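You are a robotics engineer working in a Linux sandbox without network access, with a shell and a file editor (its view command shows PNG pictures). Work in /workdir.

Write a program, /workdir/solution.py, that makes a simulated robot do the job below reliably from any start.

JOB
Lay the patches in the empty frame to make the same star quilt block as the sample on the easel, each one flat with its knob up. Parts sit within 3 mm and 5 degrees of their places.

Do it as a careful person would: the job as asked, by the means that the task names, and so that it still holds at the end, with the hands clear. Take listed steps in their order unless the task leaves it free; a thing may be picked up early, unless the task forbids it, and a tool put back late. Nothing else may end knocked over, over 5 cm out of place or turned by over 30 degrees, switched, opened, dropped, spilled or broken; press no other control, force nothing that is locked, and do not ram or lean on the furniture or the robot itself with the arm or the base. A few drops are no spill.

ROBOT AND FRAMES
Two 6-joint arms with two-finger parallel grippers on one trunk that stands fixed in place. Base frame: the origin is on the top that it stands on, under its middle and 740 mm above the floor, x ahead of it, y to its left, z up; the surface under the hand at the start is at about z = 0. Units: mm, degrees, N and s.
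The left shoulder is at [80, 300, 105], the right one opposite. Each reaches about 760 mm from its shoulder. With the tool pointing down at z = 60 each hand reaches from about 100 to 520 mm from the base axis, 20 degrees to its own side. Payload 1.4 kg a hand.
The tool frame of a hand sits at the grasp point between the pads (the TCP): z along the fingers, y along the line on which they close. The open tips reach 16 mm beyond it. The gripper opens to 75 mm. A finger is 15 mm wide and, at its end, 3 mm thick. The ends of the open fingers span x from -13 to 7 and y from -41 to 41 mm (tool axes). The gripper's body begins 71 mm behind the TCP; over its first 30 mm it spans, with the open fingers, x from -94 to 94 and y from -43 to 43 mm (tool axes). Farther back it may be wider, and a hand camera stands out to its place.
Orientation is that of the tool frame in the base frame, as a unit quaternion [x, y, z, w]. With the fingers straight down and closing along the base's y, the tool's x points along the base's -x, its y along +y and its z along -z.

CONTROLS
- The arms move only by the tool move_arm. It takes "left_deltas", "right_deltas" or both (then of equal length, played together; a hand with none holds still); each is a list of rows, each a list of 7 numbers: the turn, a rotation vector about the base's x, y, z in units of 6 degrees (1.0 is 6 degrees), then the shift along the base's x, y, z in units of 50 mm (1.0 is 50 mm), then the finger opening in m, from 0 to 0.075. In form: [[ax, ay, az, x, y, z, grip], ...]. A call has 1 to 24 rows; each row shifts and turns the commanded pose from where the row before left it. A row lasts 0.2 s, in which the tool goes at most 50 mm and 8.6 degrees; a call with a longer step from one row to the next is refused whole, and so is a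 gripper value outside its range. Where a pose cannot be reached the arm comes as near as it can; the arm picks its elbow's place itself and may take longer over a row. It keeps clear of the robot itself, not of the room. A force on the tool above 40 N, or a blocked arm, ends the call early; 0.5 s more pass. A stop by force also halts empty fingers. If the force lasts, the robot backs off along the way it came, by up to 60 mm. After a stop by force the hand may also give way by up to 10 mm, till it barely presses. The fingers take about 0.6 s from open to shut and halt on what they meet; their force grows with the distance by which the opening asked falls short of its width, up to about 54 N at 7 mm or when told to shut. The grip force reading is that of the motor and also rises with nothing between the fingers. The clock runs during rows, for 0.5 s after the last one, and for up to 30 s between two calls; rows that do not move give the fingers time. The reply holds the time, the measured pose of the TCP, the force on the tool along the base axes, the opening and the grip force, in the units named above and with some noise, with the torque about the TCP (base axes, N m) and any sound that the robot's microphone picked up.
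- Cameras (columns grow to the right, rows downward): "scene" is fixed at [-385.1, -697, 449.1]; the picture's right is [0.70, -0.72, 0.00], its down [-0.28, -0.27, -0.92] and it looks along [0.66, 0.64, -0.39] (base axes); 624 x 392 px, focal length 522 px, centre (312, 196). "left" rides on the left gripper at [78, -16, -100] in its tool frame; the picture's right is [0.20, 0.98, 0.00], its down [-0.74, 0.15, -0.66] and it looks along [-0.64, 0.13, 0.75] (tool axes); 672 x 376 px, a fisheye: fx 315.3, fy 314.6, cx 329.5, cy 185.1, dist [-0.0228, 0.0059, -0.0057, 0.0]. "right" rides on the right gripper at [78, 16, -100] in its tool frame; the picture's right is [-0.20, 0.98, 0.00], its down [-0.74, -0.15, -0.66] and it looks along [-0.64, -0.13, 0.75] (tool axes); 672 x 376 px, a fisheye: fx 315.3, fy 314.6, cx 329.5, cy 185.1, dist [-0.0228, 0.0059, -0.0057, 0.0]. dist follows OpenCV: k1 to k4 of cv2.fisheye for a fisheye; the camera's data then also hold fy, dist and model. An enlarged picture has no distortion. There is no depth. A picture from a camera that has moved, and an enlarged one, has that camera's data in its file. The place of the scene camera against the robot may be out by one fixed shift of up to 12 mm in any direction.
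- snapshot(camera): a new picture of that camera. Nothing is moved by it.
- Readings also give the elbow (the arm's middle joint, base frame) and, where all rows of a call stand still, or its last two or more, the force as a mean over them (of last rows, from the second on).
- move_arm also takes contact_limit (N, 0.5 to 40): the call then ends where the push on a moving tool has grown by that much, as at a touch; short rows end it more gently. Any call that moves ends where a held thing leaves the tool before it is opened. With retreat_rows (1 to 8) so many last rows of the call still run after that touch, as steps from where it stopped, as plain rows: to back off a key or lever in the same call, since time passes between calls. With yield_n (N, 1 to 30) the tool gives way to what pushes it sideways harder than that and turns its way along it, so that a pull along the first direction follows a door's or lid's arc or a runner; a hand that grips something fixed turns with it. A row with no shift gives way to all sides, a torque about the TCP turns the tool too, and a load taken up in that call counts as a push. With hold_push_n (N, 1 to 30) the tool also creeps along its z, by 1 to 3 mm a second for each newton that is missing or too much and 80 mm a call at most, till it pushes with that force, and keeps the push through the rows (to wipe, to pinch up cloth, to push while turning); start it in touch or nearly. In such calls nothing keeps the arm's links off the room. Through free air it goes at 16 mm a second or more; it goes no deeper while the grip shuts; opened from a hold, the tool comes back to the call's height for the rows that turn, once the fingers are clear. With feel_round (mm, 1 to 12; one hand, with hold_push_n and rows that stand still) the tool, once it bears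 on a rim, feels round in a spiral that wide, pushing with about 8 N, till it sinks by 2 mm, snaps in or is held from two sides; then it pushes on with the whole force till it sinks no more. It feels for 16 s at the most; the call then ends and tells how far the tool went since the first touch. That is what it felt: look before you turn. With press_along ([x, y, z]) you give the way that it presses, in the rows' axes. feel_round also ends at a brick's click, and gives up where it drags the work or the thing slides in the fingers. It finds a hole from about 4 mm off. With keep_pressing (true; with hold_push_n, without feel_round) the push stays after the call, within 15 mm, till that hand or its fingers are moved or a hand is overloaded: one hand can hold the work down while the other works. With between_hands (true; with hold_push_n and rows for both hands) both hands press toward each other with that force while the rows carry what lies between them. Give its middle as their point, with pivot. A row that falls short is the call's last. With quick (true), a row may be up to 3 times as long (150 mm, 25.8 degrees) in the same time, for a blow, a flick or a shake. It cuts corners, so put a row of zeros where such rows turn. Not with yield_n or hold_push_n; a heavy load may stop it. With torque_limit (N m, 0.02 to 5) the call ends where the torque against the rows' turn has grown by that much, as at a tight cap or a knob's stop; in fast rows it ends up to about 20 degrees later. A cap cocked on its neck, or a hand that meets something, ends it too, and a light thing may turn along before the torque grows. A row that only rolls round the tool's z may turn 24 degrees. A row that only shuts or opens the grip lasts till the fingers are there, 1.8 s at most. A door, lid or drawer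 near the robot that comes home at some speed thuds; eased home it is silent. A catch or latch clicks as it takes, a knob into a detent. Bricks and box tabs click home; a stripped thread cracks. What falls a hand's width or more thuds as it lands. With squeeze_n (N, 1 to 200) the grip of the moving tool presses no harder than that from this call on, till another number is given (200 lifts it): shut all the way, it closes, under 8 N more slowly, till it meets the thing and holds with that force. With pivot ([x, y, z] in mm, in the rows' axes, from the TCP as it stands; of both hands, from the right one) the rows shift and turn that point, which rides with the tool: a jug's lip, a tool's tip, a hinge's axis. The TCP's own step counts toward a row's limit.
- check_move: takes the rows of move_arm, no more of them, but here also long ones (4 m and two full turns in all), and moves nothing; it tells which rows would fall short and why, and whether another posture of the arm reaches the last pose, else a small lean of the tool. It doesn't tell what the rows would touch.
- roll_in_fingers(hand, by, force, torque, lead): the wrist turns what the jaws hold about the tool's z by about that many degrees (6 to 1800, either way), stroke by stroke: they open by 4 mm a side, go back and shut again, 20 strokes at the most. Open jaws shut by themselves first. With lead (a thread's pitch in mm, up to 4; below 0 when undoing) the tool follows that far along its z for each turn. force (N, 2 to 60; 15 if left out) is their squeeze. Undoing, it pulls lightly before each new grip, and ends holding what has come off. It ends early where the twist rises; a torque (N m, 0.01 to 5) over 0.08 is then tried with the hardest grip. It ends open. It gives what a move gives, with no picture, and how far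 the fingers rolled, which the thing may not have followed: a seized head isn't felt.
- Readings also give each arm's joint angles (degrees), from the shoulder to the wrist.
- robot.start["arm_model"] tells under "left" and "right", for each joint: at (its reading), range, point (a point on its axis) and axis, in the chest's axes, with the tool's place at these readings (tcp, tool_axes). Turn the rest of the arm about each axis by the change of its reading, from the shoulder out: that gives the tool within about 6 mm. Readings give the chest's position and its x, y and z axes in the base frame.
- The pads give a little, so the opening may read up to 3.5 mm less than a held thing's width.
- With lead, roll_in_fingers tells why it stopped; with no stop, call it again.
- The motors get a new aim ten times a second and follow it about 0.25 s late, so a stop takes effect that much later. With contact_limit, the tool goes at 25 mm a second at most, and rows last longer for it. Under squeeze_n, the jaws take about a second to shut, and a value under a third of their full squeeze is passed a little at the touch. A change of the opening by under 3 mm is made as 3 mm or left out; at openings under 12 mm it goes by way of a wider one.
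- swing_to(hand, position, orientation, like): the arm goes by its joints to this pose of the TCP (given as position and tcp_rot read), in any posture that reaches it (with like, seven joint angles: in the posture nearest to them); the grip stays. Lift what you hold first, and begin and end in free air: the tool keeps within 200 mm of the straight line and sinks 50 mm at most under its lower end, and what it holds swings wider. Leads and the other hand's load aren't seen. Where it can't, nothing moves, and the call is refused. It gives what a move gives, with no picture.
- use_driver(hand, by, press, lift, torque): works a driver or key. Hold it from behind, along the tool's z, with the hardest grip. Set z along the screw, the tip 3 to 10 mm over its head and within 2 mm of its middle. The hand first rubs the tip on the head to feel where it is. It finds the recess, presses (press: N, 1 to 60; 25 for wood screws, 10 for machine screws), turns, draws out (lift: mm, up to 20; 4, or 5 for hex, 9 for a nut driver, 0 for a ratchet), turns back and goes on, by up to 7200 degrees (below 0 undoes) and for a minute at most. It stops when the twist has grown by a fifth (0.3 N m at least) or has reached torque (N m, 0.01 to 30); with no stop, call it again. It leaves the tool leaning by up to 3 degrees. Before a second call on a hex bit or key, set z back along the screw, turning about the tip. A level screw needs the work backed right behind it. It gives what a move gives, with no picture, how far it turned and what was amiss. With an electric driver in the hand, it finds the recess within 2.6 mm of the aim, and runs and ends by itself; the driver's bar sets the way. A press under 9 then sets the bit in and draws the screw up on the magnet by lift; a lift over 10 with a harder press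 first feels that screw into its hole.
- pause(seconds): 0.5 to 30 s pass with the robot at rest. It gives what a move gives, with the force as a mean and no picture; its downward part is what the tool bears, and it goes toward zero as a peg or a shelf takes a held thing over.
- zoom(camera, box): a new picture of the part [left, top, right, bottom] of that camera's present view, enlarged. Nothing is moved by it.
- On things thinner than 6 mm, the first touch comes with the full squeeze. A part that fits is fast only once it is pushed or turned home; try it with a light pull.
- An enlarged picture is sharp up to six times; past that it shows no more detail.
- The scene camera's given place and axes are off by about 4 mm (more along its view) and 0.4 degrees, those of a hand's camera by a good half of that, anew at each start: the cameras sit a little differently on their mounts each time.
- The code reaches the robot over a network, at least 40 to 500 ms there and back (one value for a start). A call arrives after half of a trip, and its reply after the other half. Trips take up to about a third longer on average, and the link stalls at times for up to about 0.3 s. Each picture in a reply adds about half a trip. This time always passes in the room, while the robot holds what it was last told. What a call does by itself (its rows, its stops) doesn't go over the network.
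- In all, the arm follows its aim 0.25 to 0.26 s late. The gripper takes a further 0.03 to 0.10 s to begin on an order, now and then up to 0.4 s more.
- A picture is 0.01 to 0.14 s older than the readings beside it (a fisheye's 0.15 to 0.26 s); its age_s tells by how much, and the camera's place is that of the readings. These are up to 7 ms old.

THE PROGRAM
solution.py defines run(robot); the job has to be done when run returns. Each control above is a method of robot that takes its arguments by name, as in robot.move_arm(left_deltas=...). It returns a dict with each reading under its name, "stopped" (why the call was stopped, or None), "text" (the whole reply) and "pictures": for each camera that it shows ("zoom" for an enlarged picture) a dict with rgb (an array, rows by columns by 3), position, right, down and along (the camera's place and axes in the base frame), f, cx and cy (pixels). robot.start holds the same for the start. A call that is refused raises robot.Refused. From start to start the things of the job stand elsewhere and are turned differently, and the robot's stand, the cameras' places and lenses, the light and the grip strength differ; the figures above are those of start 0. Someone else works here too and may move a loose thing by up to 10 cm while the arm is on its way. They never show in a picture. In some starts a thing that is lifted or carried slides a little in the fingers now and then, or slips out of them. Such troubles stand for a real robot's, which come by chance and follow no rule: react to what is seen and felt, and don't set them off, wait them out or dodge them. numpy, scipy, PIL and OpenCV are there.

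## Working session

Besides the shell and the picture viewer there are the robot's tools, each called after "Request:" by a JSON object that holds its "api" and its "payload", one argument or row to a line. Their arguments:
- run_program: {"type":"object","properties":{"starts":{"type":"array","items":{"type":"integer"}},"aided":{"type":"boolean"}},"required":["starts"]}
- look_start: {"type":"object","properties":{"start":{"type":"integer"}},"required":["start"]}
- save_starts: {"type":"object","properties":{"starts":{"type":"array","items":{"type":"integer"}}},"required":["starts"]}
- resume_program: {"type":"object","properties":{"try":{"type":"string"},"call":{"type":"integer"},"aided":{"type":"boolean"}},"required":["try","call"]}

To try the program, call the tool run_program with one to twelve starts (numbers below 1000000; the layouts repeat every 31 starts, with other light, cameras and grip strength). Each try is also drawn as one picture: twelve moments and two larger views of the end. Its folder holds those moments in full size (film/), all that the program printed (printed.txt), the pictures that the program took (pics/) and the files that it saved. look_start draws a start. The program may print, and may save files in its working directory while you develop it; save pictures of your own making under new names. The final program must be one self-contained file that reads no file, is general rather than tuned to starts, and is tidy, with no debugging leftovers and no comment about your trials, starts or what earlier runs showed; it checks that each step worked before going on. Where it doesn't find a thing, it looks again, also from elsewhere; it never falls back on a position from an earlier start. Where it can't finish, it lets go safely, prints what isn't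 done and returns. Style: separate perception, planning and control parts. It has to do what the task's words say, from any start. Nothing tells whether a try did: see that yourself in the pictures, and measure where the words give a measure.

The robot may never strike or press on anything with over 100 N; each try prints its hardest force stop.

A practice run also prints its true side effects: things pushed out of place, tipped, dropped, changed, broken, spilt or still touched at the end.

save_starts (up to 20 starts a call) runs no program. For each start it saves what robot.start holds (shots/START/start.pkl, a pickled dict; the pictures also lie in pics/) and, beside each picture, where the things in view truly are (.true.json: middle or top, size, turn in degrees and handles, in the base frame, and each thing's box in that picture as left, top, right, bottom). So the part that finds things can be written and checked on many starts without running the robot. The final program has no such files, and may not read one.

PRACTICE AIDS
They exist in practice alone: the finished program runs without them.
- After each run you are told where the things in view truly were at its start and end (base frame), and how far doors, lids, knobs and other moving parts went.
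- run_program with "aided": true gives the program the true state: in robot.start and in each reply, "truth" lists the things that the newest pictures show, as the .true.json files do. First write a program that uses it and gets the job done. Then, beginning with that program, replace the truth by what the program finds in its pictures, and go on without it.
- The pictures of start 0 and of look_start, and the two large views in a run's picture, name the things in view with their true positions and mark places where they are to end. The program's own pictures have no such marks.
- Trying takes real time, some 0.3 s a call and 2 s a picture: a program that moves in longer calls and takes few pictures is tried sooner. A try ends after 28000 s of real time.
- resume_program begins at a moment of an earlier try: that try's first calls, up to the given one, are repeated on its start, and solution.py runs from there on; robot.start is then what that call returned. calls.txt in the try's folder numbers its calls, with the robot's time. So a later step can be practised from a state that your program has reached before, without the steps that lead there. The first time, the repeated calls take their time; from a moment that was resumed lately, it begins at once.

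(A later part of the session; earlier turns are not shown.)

```bash
cd /workdir && cat src/d_find.py src/e_plan.py
```

```text
# ======================================================================================
# Perception: finding things, and calibrating the arms on them
# ======================================================================================

@dataclass(eq=False)
class Sighting:
    """A thing as one picture shows it, kept in the camera's axes."""
    picture: Picture
    kind: str
    in_camera: np.ndarray
    root: np.ndarray          # turns a step of that pose into standard deviations
    thing: Thing = None

    @classmethod
    def of(cls, picture, kind, found):
        ray = found.pose[:3, 3] - picture.eye
        bias = doubt(0.4, 0.4, 0.3, 0.2) if kind == "frame" else doubt(
            0.5, 0.5, 2.0, 1.0, ray, 0.02 * np.linalg.norm(ray))
        spread = np.linalg.inv(found.information + 1e-6 * np.eye(6)) + bias
        root = np.linalg.inv(np.linalg.cholesky(spread)) @ np.kron(np.eye(2), picture.pose[:3, :3])
        return cls(picture, kind, inverse(picture.pose) @ found.pose, root)

    @property
    def range(self):
        return np.linalg.norm(self.in_camera[:3, 3])

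    @property
    def on_table(self):
        """The level pose on the table that lies on this line of sight."""
        pose, eye = self.picture.pose @ self.in_camera, self.picture.eye
        top = apply(pose, [0, 0, THICKNESS])
        place = eye + (top - eye) * (eye[2] - THICKNESS) / max(eye[2] - top[2], 1.0)
        return flat_pose(place[0], place[1], yaw_of(pose))


def hull_of(points):
    return cv2.convexHull(np.asarray(points, np.float32))[:, 0]


def middle_of(hull):
    moments = cv2.moments(hull)
    return np.array([moments["m10"], moments["m01"]]) / max(moments["m00"], 1e-6)


def match_outline(blob, kind, eye):
    """The overlap and pose with which a patch best casts this outline on the plane of its top."""
    shape, middle, best = SHAPES[kind], middle_of(blob), (0.0, None)
    shrink = (eye[2] - THICKNESS) / (eye[2] - 0.3 * THICKNESS)
    for yaw in np.arange(0, shape.period, 6 * DEG):
        top = shape.outline @ rot([0, 0, yaw])[:2, :2].T + middle
        hull = hull_of(np.vstack([top, eye[:2] + (top - eye[:2]) * shrink]))
        area, offset = cv2.contourArea(hull), middle_of(hull) - middle
        scale = np.sqrt(cv2.contourArea(blob) / area)
        if not 0.72 < scale < 1.35:
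            continue
        sized = np.float32((blob - middle) / scale + middle + offset)
        shared = cv2.intersectConvexConvex(hull, sized)[0] / area
        if best[0] < shared <= 1:
            best = shared, flat_pose(*(middle - offset), yaw)
    return best


def patch_blobs(picture, reach, step=1.25):
    """Convex outlines of patch-coloured spots on the table, with the kinds that they may be."""
    ahead = picture.pose[:2, 2] / max(np.hypot(*picture.pose[:2, 2]), 1e-6)
    middle = picture.eye[:2] + 0.25 * reach * ahead
    colours, shown = picture.from_above(flat_pose(*middle, 0, THICKNESS), 0.85 * reach, step)
    light = colours[..., 0] + 16
    around = np.where(shown, light, np.percentile(light, 30)).astype(np.uint8)
    contrast = light / cv2.medianBlur(around, 2 * int(55 / step) + 1)
    layers = [(picture.has_colour(colours, kind), [kind]) for kind in COUNTS if kind != "large"]
    layers += [(picture.has_colour(colours, "large") & (contrast > least), ["large"])
               for least in (1.35, 1.15)]
    layers.append(((contrast > 1.25) | picture.has_colour(colours, "any"), list(COUNTS)))
    for mask, kinds in layers:
        mask = cv2.morphologyEx(np.uint8(mask & shown), cv2.MORPH_CLOSE, np.ones((3, 3), np.uint8))
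        mask = cv2.morphologyEx(mask, cv2.MORPH_OPEN, np.ones((2, 2), np.uint8))
        for contour in cv2.findContours(mask, cv2.RETR_EXTERNAL, cv2.CHAIN_APPROX_SIMPLE)[0]:
            hull = hull_of(contour[:, 0] * step + middle - 0.85 * reach)
            if 500 < cv2.contourArea(hull) < 17000 and (
                    np.linalg.norm(middle_of(hull) - picture.eye[:2]) < reach):
                yield hull, kinds


def looks_like(picture, patch, others=(), knob=True):
    """Whether the face has the colour of its kind and a knob stands on it."""
    face = picture.colours_at(apply(patch.pose, patch.shape.face), [patch, *others])
    least = 0.2 if patch.shape is POINT else 0.35
    if picture.has_colour(face, patch.kind, faint=True).sum() < max(least * len(face), 4):
        return False
    wood = picture.colours_at(apply(patch.pose, at_height(circle(2.5), KNOB_TOP - 4)))
    return not knob or picture.has_colour(wood, "knob", faint=True).sum() > max(len(wood) / 2, 2)


def find_patches(picture, reach=340.0, tilt=4.0):
    """Sightings of all loose patches within reach of the camera's foot."""
    sightings = []
    for blob, kinds in patch_blobs(picture, reach):
        if any(cv2.pointPolygonTest(blob, tuple(s.on_table[:2, 3]), False) > 0 for s in sightings):
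            continue
        fits = []
        for kind in kinds:
            shared, pose = match_outline(blob, kind, picture.eye)
            if shared > 0.8 and looks_like(picture, Thing(kind, pose), knob=False):
                ray = pose[:3, 3] - picture.eye
                spread = doubt(2.0, 1.0, tilt, 6.0, ray, 0.015 * tilt * np.linalg.norm(ray))
                found = fit(picture, Thing(kind, pose), spread)
                if found and found.support > 0.75 and found.shown > 0.7 and looks_like(
                        picture, Thing(kind, found.pose)):
                    fits.append((kind, found))
        if fits:
            sightings.append(Sighting.of(picture, *max(fits, key=lambda pair: pair[1].support)))
    return sightings


def find_knob(pictures, kind, spot, half, heights, step=1.25):
    """The level pose of a patch, however it lies, by where all views show its knob; or None."""
    off_centre = np.linalg.norm(grid(12 * step, step), axis=1).reshape(25, 25)
    core, ring = off_centre < KNOB_RADIUS, (off_centre > 11) & (off_centre < 15)

    def share(mask, window):
        return cv2.filter2D(np.float32(mask), -1, np.float32(window / window.sum()))

    best = 0.42, None
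    for z in heights:
        views = knobs = faces = 0
        for picture in pictures:
            colours, shown = picture.from_above(flat_pose(*spot, 0, z + KNOB_MIDDLE), half, step)
            wood = picture.has_colour(colours, "wood") & shown
            face = picture.has_colour(colours, kind, faint=True) & shown
            if kind == "large":
                face &= colours[..., 0] > share(colours[..., 0], core | ring)
            seen = share(shown, core) > 0.7
            views = views + seen
            knobs = knobs + seen * (share(wood, core) - 2 * share(wood, ring))
            faces = faces + seen * share(face, ring)
        score = knobs / np.maximum(views, min(len(pictures), 3)) * (faces > 0.15 * views)
        _, top, _, place = cv2.minMaxLoc(cv2.GaussianBlur(score, (0, 0), 1.5))
        if top > best[0]:
            best = top, flat_pose(*(np.array(place) * step - half + spot), 0, z)
    #D note('KNOB', kind, len(pictures), best[0], best[1] is not None and best[1][:3, 3]); best[1] is not None and [show(p, Thing(kind, best[1])) for p in pictures]
    return best[1]


def silhouette(eye, patch, plane, half, step):
    """Where a patch's cloth and its knob cover a square of a level plane, seen from the eye."""
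    layers = np.zeros((2, *[int(2 * half / step) + 1] * 2), np.float32)
    for layer, corners in zip(layers, (patch.shape.corners, patch.shape.knob)):
        rays = apply(patch.pose, corners) - eye
        cast = apply(inverse(plane), eye + rays * (plane[2, 3] - eye[2]) / rays[:, 2:])
        cv2.fillConvexPoly(layer, np.int32(16 * hull_of((cast[:, :2] + half) / step)), 1, shift=4)
    front = int(apply(inverse(patch.pose), eye)[2] > THICKNESS)
    layers[1 - front] *= 1 - layers[front]
    return np.dstack(layers)


def match_silhouette(pictures, kind, poses, reach, step=1.25, half=50.0):
    """Which of these poses at one spot, shifted within reach, fits best; and how well, up to 1."""
    plane, views = flat_pose(*poses[0][:2, 3], 0, KNOB_TOP), []
    for picture in pictures:
        colours, shown = picture.from_above(plane, reach + half, step)
        cloth = cv2.morphologyEx(np.uint8(picture.has_colour(colours, kind, faint=True)),
                                 cv2.MORPH_CLOSE, np.ones([int(3 / step) * 2 + 1] * 2, np.uint8))
        layers = np.dstack([cloth, picture.has_colour(colours, "knob") & (cloth == 0)])
        views.append(np.float32((2.0 * layers - 1) * shown[..., None]))
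    fits = []
    for pose in poses:
        drawn = [silhouette(picture.eye, Thing(kind, pose), plane, half, step) for picture in pictures]
        score = sum(cv2.matchTemplate(*pair, cv2.TM_CCORR) for pair in zip(views, drawn))
        _, top, _, place = cv2.minMaxLoc(score)
        fits.append((top, shifted(pose, [*np.array(place) * step - reach, 0]), top / np.sum(drawn)))
    return max(fits, key=lambda found: found[0])[1:]


def resting_poses():
    """The ways in which a star's point may lie on a level floor, from flat to leaning on its knob."""
    for normal, tilt in itertools.product(sides(POINT.outline)[2], (0, 30, 90, 105, 119)):
        turn = rot([0, tilt * DEG, 0]) @ rot([0, 0, -np.arctan2(normal[1], normal[0])])
        for yaw in np.arange(0, 360, 15) * DEG:
            yield flat_pose(0, 0, yaw, -(POINT.corners @ turn[2]).min()) @ pose_of(turn)


def find_tipped(pictures, kind, spot, half, step=2.0):
    """The pose of a star's point that has fallen on its side, or None."""
    views = [picture.from_above(flat_pose(*spot, 0, KNOB_TOP), half, step) for picture in pictures]
    cloth = sum(np.float32(picture.has_colour(colours, kind) & shown)
                for picture, (colours, shown) in zip(pictures, views))
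    spot = spot - half + step * np.array(cv2.minMaxLoc(cv2.GaussianBlur(cloth, (0, 0), 10 / step))[3])
    poses = [shifted(pose, [*spot, floor])
             for pose in resting_poses() for floor in (0, FLOOR, FLOOR + THICKNESS)]
    pose, share = match_silhouette(pictures, kind, poses, 25.0)
    #D note('TIPPED', kind, share, tilt_of(pose) / DEG, pose[:3, 3]); [show(p, Thing(kind, pose)) for p in pictures]
    return pose if share > 0.4 and tilt_of(pose) > 60 * DEG else None


def is_same(thing, kind, pose, gate):
    turned = abs(wrap(yaw_of(pose) - yaw_of(thing.pose), thing.shape.period))
    return thing.kind == kind and distance(thing.pose, pose) < gate and turned < 20 * DEG


def group(sightings, gate):
    """Tell which sightings show the same thing; the gate is a share of their range."""
    things = []
    for sighting in sorted(sightings, key=lambda s: s.range):
        pose = sighting.on_table
        same = [t for t in things if is_same(t, sighting.kind, pose, gate * sighting.range)]
        if not same:
            same = [Thing(sighting.kind, pose)]
            things += same
        sighting.thing = min(same, key=lambda t: distance(t.pose, pose))
    return things


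def adjust(arms, things, sightings, rounds=5):
    """Fit the arms' errors, each picture's own play and the things' places to all sightings."""
    pictures = list(dict.fromkeys(s.picture for s in sightings))
    play = np.r_[[0.9] * 3, [0.25 * DEG] * 3]
    sizes, places = [], {}
    for owners, size in ((arms, Kinematics.ERROR_SIZES), (pictures, play), (things, [1e3] * 3)):
        for owner in owners:
            places[owner] = slice(len(sizes), len(sizes) + len(size))
            sizes += list(size)
    values, stiffness = np.zeros(len(sizes)), 1 / np.square(sizes)
    for arm in arms:
        values[places[arm]] = arm.errors
    for round_ in range(rounds):
        by_errors = {}
        for picture in pictures:
            picture.recalibrate()
            by_errors[picture] = np.array([
                difference(picture.arm.camera_pose(picture.joints, picture.read,
                                                   picture.arm.errors + step), picture.pose)
                for step in np.eye(len(Kinematics.ERROR_SIZES)) * 1e-3]).T * 1e3
            picture.pose = nudged(picture.pose, values[places[picture]])
        normal, pull = np.diag(stiffness), -stiffness * values
        for s in sightings:
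            seen, pose = s.picture.pose @ s.in_camera, s.thing.pose
            turn = yaw_of(seen) - yaw_of(pose)
            pose = pose @ flat_pose(0, 0, turn - wrap(turn, s.thing.shape.period))
            whiten = s.root @ np.kron(np.eye(2), s.picture.pose[:3, :3].T)
            by_camera = -np.eye(6)
            by_camera[:3, 3:] = -np.cross(np.eye(3), seen[:3, 3] - s.picture.eye).T
            slopes = np.zeros((6, len(sizes)))
            slopes[:, places[s.thing]] = whiten[:, [0, 1, 5]]
            slopes[:, places[s.picture]] = whiten @ by_camera
            slopes[:, places[s.picture.arm]] = whiten @ by_camera @ by_errors[s.picture]
            miss = whiten @ difference(seen, pose)
            weight = 1 / (1 + miss @ miss / (12 + 400 / 5 ** round_))
            normal += weight * slopes.T @ slopes
            pull += weight * slopes.T @ miss
        step = np.linalg.solve(normal, pull)
        values += step
        for arm in arms:
            arm.errors = values[places[arm]].copy()
        for thing in things:
            x, y, yaw = step[places[thing]]
            thing.pose, values[places[thing]] = nudged(thing.pose, np.array([x, y, 0, 0, 0, yaw])), 0
    for picture in pictures:
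        picture.recalibrate()
        picture.pose = nudged(picture.pose, values[places[picture]])


MAP = flat_pose(250, 0, 0)
MAP_HALF, MAP_STEP = 800.0, 4.0


def table_views(pictures, z, reach):
    """For each picture, its colours on the map of the table and where they count."""
    places = grid(MAP_HALF, MAP_STEP) + MAP[:2, 3]
    for picture in pictures:
        colours, shown = picture.from_above(raised(MAP, z), MAP_HALF, MAP_STEP)
        near = np.linalg.norm(places - picture.eye[:2], axis=1).reshape(shown.shape) < reach
        yield picture, colours, shown & near


def find_frame(pictures):
    """The rough pose of the brown square with a pale inside, or None."""
    votes = brown = pale = 0
    for picture, colours, shown in table_views(pictures, RAIL_TOP, 380):
        votes = votes + shown
        brown = brown + (shown & picture.has_colour(colours, "frame"))
        pale = pale + (shown & picture.has_colour(colours, "large"))
    brown, pale = (np.float32(count / np.maximum(votes, 1)) for count in (brown, pale))
    points, best = grid(172, MAP_STEP), (0.35, None)
    for yaw in np.arange(-45, 45, 3) * DEG:
        ring = abs(points @ rot([0, 0, yaw])[:2, :2]).max(1).reshape(int(len(points) ** 0.5), -1)
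        rails, inside = (ring > INNER) & (ring < OUTER), ring < INNER - 5
        beyond = (ring > OUTER + 5) & (ring < OUTER + 14)
        score = cv2.filter2D(brown, -1, np.float32(rails / rails.sum() - beyond / beyond.sum() / 2))
        score -= 1 - cv2.filter2D(pale, -1, np.float32(inside / inside.sum()))
        _, top, _, place = cv2.minMaxLoc(score)
< truncated lines 293-312 >
...oubt(3.5, 3.0, 1.0, 1.5))
            if found and found.support > 0.8 and found.shown > 0.35:
                sightings.append(Sighting.of(picture, "frame", found))
    things = group(sightings, 0.07)
    adjust(arms, things, sightings)
    things.sort(key=lambda thing: -sum(1 / s.range for s in sightings if s.thing is thing))
    frame = next((thing for thing in things if thing.kind == "frame"), None)
    patches = []
    for thing in things:
        alike = sum(patch.kind == thing.kind for patch in patches)
        if alike < COUNTS.get(thing.kind, 0) and all(
                distance(thing.pose, patch.pose) > 25 for patch in patches):
            patches.append(thing)
    return frame, patches


def red_squares(picture):
    """Poses of the red squares in a picture, with x toward their upper side."""
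    red = np.uint8(picture.has_colour(picture.lab, "centre") & (picture.hidden == 0))
    red = cv2.morphologyEx(red, cv2.MORPH_OPEN, np.ones((3, 3), np.uint8))
    lens = np.array([[picture.focal, 0, picture.centre[0]], [0, picture.focal, picture.centre[1]],
                     [0, 0, 1]])
    for contour in cv2.findContours(red, cv2.RETR_EXTERNAL, cv2.CHAIN_APPROX_SIMPLE)[0]:
        hull = cv2.convexHull(contour)
        corners = cv2.approxPolyDP(hull, 0.05 * cv2.arcLength(hull, True), True)
        if cv2.contourArea(hull) < 500 or len(corners) != 4:
            continue
        model = at_height(SHAPES["centre"].outline, THICKNESS)
        _, turns, places, _ = cv2.solvePnPGeneric(model, np.float64(corners[::-1]), lens, None,
                                                  flags=cv2.SOLVEPNP_IPPE)
        for turn, place in zip(turns, places):
            pose = picture.pose @ pose_of(rot(turn), place[:, 0])
            quarters = [pose @ flat_pose(0, 0, k * np.pi / 2) for k in range(4)]
            yield max(quarters, key=lambda quarter: quarter[2, 0])


def read_sample(picture):
    """The sample's pose, and how blue (1) or green (-1) each of its places looks; or None."""
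    best, most = None, 7
    for pose in red_squares(picture):
        if not (20 * DEG < tilt_of(pose) < 100 * DEG and pose[2, 3] > 50):
            continue
        pose, votes, agreeing = pose @ flat_pose(0, 0, 0, -FLOOR), [], 0
        for kind, place in star_places():
            patch = Thing(kind or "blue", pose @ place)
            face = patch.shape.face[outside_by(patch.shape.outline, patch.shape.face) < -4]
            colours = picture.colours_at(apply(patch.pose, face), [patch])
            blue, green, own = (picture.has_colour(colours, name, faint=True).sum() / len(face)
                                for name in ("blue", "green", kind or "any"))
            votes.append(int(blue > 0.08 + 4 * green) - int(green > 0.08 + 4 * blue))
            agreeing += own > 0.3 if kind else abs(votes[-1])
        if agreeing > most:
            best, most = (pose, np.array(votes)), agreeing
    return best


def bare_table(pictures, patches):
    """Where on the map the table is bare, or will be once these patches are taken."""
    votes = plain = 0
    for picture, colours, shown in table_views(pictures, 0, 300):
        grey = shown & (np.linalg.norm(picture.tints(colours), axis=-1) < 0.13)
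        if grey.any():
            light = colours[..., 0] + 16
            votes, plain = votes + shown, plain + (grey & (light < 1.45 * np.median(light[grey])))
    bare = cv2.medianBlur(np.uint8(plain > 0.5 * votes), 5)
    for patch in patches:
        place = ((patch.pose[:2, 3] - MAP[:2, 3] + MAP_HALF) / MAP_STEP).round().astype(int)
        cv2.circle(bare, place.tolist(), int((patch.shape.radius + 12) / MAP_STEP), 1, -1)
    return bare

# ======================================================================================
# Planning
# ======================================================================================

GRIP_YAWS = np.arange(0, 360, 5) * DEG
GRIP_LEANS = np.arange(-30, 41, 5) * DEG
PINCH = np.array([1.0, 0.0, 11.0])     # where the middle of a knob lies between the pads
FINGERTIP = np.array([[7.0, 0, 16], [-3, 0, 16], [-13, 0, 6]])
# Points on the gripper's body, then on the fingers' roots and the camera.
HAND_POINTS = np.array([*itertools.product((-96, -55, -15, 20), (-58, 0, 58), (-75, -130)),
                        *itertools.product((-30, 8), (-25, 25), (-35,)),
                        *itertools.product((90,), (-28, 0, 28), (-70, -115))], float)


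def grip_pose(yaw, lean):
    """The tool in the axes of the patch that it takes, with the fingertips just over the face."""
    turn = tool_turn(yaw, lean)
    place = -turn @ PINCH
    place[2] = THICKNESS + 2.5 - (FINGERTIP @ turn[2]).min()
    return pose_of(turn, place)


GRIPS = np.array([[grip_pose(yaw, lean) for lean in GRIP_LEANS] for yaw in GRIP_YAWS])
# A point that has fallen on its side is taken by its faces above the knob, and let go leaning back.
CORNER_GRIPS = flat_pose(0, 0, 0, 11.5) @ GRIPS[::len(GRIP_YAWS) // 2]
LEANING_BACK = pose_of(rot([38 * DEG, 0, 0]), (0, 0, 5))


def foot_of(pose):
    """Where a point on its side stands once the fingers set it upright; y is toward its knob."""
    x, y, _ = apply(pose, [0, 0, THICKNESS / 2])
    return flat_pose(x, y, np.arctan2(-pose[0, 2], pose[1, 2]), apply(pose, POINT.corners)[:, 2].min())


def awkwardness(arm, tools, solids, precise=False):
    """A cost for each of these tool poses, laid out as GRIPS; infinite where one can't be used."""
    lifted = tools.copy()
    lifted[..., 2, 3] += 22 if precise else 8
    room = np.minimum(*(arm.room(arm.true_joints(t) - arm.errors[:6]) for t in (tools, lifted)))
    room /= DEG
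    points = np.einsum("...ij,pj->...pi", tools[..., :3, :3], HAND_POINTS) + tools[..., None, :3, 3]
    x, y, z = np.moveaxis(points, -1, 0)
    trunk = np.hypot(x, y) - np.where(z < 65, 50, 26)
    shoulders = np.linalg.norm([x - arm.base[0] + 30, abs(y) - abs(arm.base[1]),
                                np.maximum(z - 110, 0)], axis=0) - 73
    others = [(points @ solid[:, :3].T - solid[:, 3]).max(-1) for solid in solids]
    body, clear = np.minimum(trunk, shoulders).min(-1), np.min([z - KNOB_TOP, *others], 0).min(-1)
    cost = (np.maximum(14 - room, 0) / 6) ** 2 + (GRIP_LEANS / DEG / (7 if precise else 16)) ** 2
    cost += (np.maximum(25 - np.minimum(body, clear), 0) / 8) ** 2
    round_trunk = np.maximum(140 - tools[..., 0, 3], 0) * (arm.inward * tools[..., 1, 3] > 0)
    cost += (round_trunk / 45) ** 2
    # The robot's own body is known only roughly here; its controller has the last word on that.
    return np.where((room > 2.0) & (clear > 3.0) & (body > -12.0), cost, np.inf)


def easel_solid(sample):
    """Half-spaces round the easel that holds the sample."""
    solid = prism(square(135) - [25, 0], -250, 35)
    normals = solid[:, :3] @ sample[:3, :3].T
    return np.c_[normals, solid[:, 3] + normals @ sample[:3, 3]]


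@dataclass(eq=False)
class Place:
    """A place of the block; its pose and that of the patch laid there are in the frame's axes."""
    kind: str
    pose: np.ndarray
    laid: np.ndarray = None
    tries: int = 0

    @property
    def outward(self):
        """Toward the rails that its patch is laid against, which leaves room for the inner ones."""
        return np.r_[np.sign(self.pose[:2, 3]) * (abs(self.pose[:2, 3]) > 1.4 * CELL), 0]

    def is_off(self, shift, turn):
        """Whether its patch is more than so many mm or degrees from where it belongs."""
        twist = wrap(yaw_of(self.laid) - yaw_of(self.pose), SHAPES[self.kind].period)
        return distance(self.laid, self.pose) > shift or abs(twist) > turn * DEG


@dataclass(eq=False)
class Move:
    """One arm carrying one patch, to its place or to a spot from which it is taken anew."""
    cost: float
    arm: Kinematics
    patch: Thing
    grip: np.ndarray
    goal: np.ndarray
    place: Place = None


def best_of(moves):
    return min((move for move in moves if move.cost < np.inf), key=lambda m: m.cost, default=None)


def turned(costs, steps):
    """The grip costs on the same patch turned by so many steps of GRIP_YAWS."""
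    return np.roll(costs, -steps, axis=0)


class Planner:
    """Chooses which arm takes which patch by which grip, with a stop on the way where needed."""

    RELAY_COST = 9.0

    def __init__(self, arms):
        self.arms = arms
        self.solids, self.failures = [], []

    def avoid(self, arm, tool):
        self.failures.append((arm, tool))

    def costs(self, arm, pose, precise=False, grips=GRIPS):
        tools = pose @ grips
        costs = awkwardness(arm, tools, self.solids, precise)
        for failed_arm, tool in self.failures:
            if failed_arm is arm and distance(tool, pose) < 30:
                alike = (tools[..., :3, :3] * tool[:3, :3]).sum((-1, -2))
                costs = costs + 12 * np.exp((alike - 3) / (25 * DEG) ** 2)
        return costs

    def views(self, spot, count, back):
        """Arms and tool poses that look at a spot from so far back, each from another side."""
        pose, grips = flat_pose(*spot, 0), GRIPS @ pose_of(place=(0, 0, -back))
        costs = np.array([self.costs(arm, pose, grips=grips) + np.linalg.norm(spot - arm.base) / 50
                          for arm in self.arms])
        for _ in range(count if np.isfinite(costs.min()) else 0):
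            arm, yaw, lean = np.unravel_index(costs.argmin(), costs.shape)
            yield self.arms[arm], pose @ grips[yaw, lean]
            costs += 12 * np.exp(-(wrap(GRIP_YAWS - GRIP_YAWS[yaw]) / (70 * DEG)) ** 2)[:, None]

    def endings(self, arm, frame, places):
        """Each way for a patch to end at one of the places, with the costs of its grips."""
        for place in places:
            costs, period = self.costs(arm, frame.pose @ place.pose, True), SHAPES[place.kind].period
            for yaw in np.arange(0, 2 * np.pi - 0.1, period):
                steps = round(yaw / GRIP_YAWS[1])
                yield place, place.pose @ flat_pose(0, 0, yaw), turned(costs, steps)

    def choose(self, frame, patches, places, spots):
        """The next move toward laying one of the patches, or None; spots(kind) are free spots."""
        endings = {arm: list(self.endings(arm, frame, places)) for arm in self.arms}
        picks = {(arm, patch): self.costs(arm, patch.pose) for arm in self.arms for patch in patches}
        moves = [self.cheapest(pick + lay, arm, patch, goal, place)
                 for (arm, patch), pick in picks.items()
                 for place, goal, lay in endings[arm] if place.kind == patch.kind]
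        if all(move.cost > self.RELAY_COST for move in moves):
            for kind in dict.fromkeys(patch.kind for patch in patches):
                lays = {arm: np.min([lay for place, _, lay in endings[arm] if place.kind == kind]
                                    or [0], 0) for arm in self.arms}
                own = {key: pick for key, pick in picks.items() if key[1].kind == kind}
                moves += self.relays(own, lays, spots(kind))
        return best_of(moves)

    def righting(self, patch, spots):
        """The move that tips a point from its foot onto its back at a spot near by, or None."""
        spots = sorted(spots, key=lambda spot: np.linalg.norm(spot - patch.pose[:2, 3]))[:25]
        goals = [flat_pose(*spot, yaw) @ LEANING_BACK for spot in spots for yaw in GRIP_YAWS[::6]]
        picks = {arm: self.costs(arm, patch.pose, True, CORNER_GRIPS) for arm in self.arms}
        return best_of(self.cheapest(pick + self.costs(arm, goal, grips=CORNER_GRIPS), arm, patch,
                                     goal, grips=CORNER_GRIPS)
                       for arm, pick in picks.items() for goal in goals)

    def parking(self, arm, pose, grip, spots):
        """Where the arm can most easily put down the patch that it holds at this pose, or None."""
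        index = np.unravel_index(abs(GRIPS - grip).sum((-1, -2)).argmin(), GRIPS.shape[:2])
        best = np.inf, None
        for spot in spots:
            costs = turned(self.costs(arm, flat_pose(*spot, 0)), index[0])[:, index[1]]
            cost = costs.min() + distance(pose, flat_pose(*spot, 0)) / 100
            if cost < best[0]:
                best = cost, flat_pose(*spot, GRIP_YAWS[costs.argmin()])
        return best[1]

    def relays(self, picks, lays, spots):
        for spot in spots:
            level = {arm: self.costs(arm, flat_pose(*spot, 0)) for arm in self.arms}
            for steps in range(0, len(GRIP_YAWS), 3):
                there = {arm: turned(costs, steps) for arm, costs in level.items()}
                onward = self.RELAY_COST + min((there[arm] + lays[arm]).min() for arm in self.arms)
                for (arm, patch), pick in picks.items() if np.isfinite(onward) else ():
                    way = distance(patch.pose, flat_pose(*spot, 0)) / 300
                    yield self.cheapest(pick + there[arm] + onward + way, arm, patch,
                                        flat_pose(*spot, GRIP_YAWS[steps]))

    @staticmethod
    def cheapest(costs, arm, patch, goal, place=None, grips=GRIPS):
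        index = np.unravel_index(costs.argmin(), costs.shape)
        return Move(costs[index], arm, patch, grips[index], goal, place)


def footprint(thing):
    return apply(thing.pose, at_height(thing.shape.outline, 0))[:, :2]


def gap_between(one, other, shifts=np.zeros(2)):
    """The gap between two convex outlines, the first shifted; below zero where they overlap."""
    gaps = []
    for first, second, sign in ((one, other, -1), (other, one, 1)):
        starts, _, normals = sides(first)
        apart = (second @ normals.T - (starts * normals).sum(1)).min(0)
        gaps.append((apart + sign * shifts @ normals.T).max(-1))
    return np.maximum(*gaps)


def roomiest(patch, neighbours):
    """The pose in the frame, near the patch's own, that is well clear of neighbours and rails."""
    outline, shifts = footprint(patch), grid(2.0, 0.1)
    gaps = [gap_between(outline, footprint(other), shifts) for other in neighbours]
    gaps += list(INNER - abs(outline + shifts[:, None]).max(1).T)
    tightness = (np.maximum(2.0 - np.array(gaps), 0) ** 3).sum(0) + 0.05 * (shifts ** 2).sum(1)
    return shifted(patch.pose, np.r_[shifts[tightness.argmin()], 0])


def overlap(one, other):
    return gap_between(footprint(one), footprint(other)) < -3


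def free_spots(bare, arms, things, kind):
    """Spots of bare table, clear of the robot and of these things, that take such a patch."""
    radius = SHAPES[kind].radius
    room = cv2.distanceTransform(np.uint8(bare), cv2.DIST_L2, 5)[::8, ::8].ravel() * MAP_STEP
    spots = (grid(MAP_HALF, 8 * MAP_STEP) + MAP[:2, 3])[room > radius + 15]
    spots = spots[spots[:, 0] > arms[0].base[0] + 60 + radius]
    spots = spots[np.min([np.linalg.norm(spots - arm.base, axis=1) for arm in arms], 0) < 430]
    for thing in things:
        spots = spots[outside_by(footprint(thing), spots) > radius + 14]
    return spots
```

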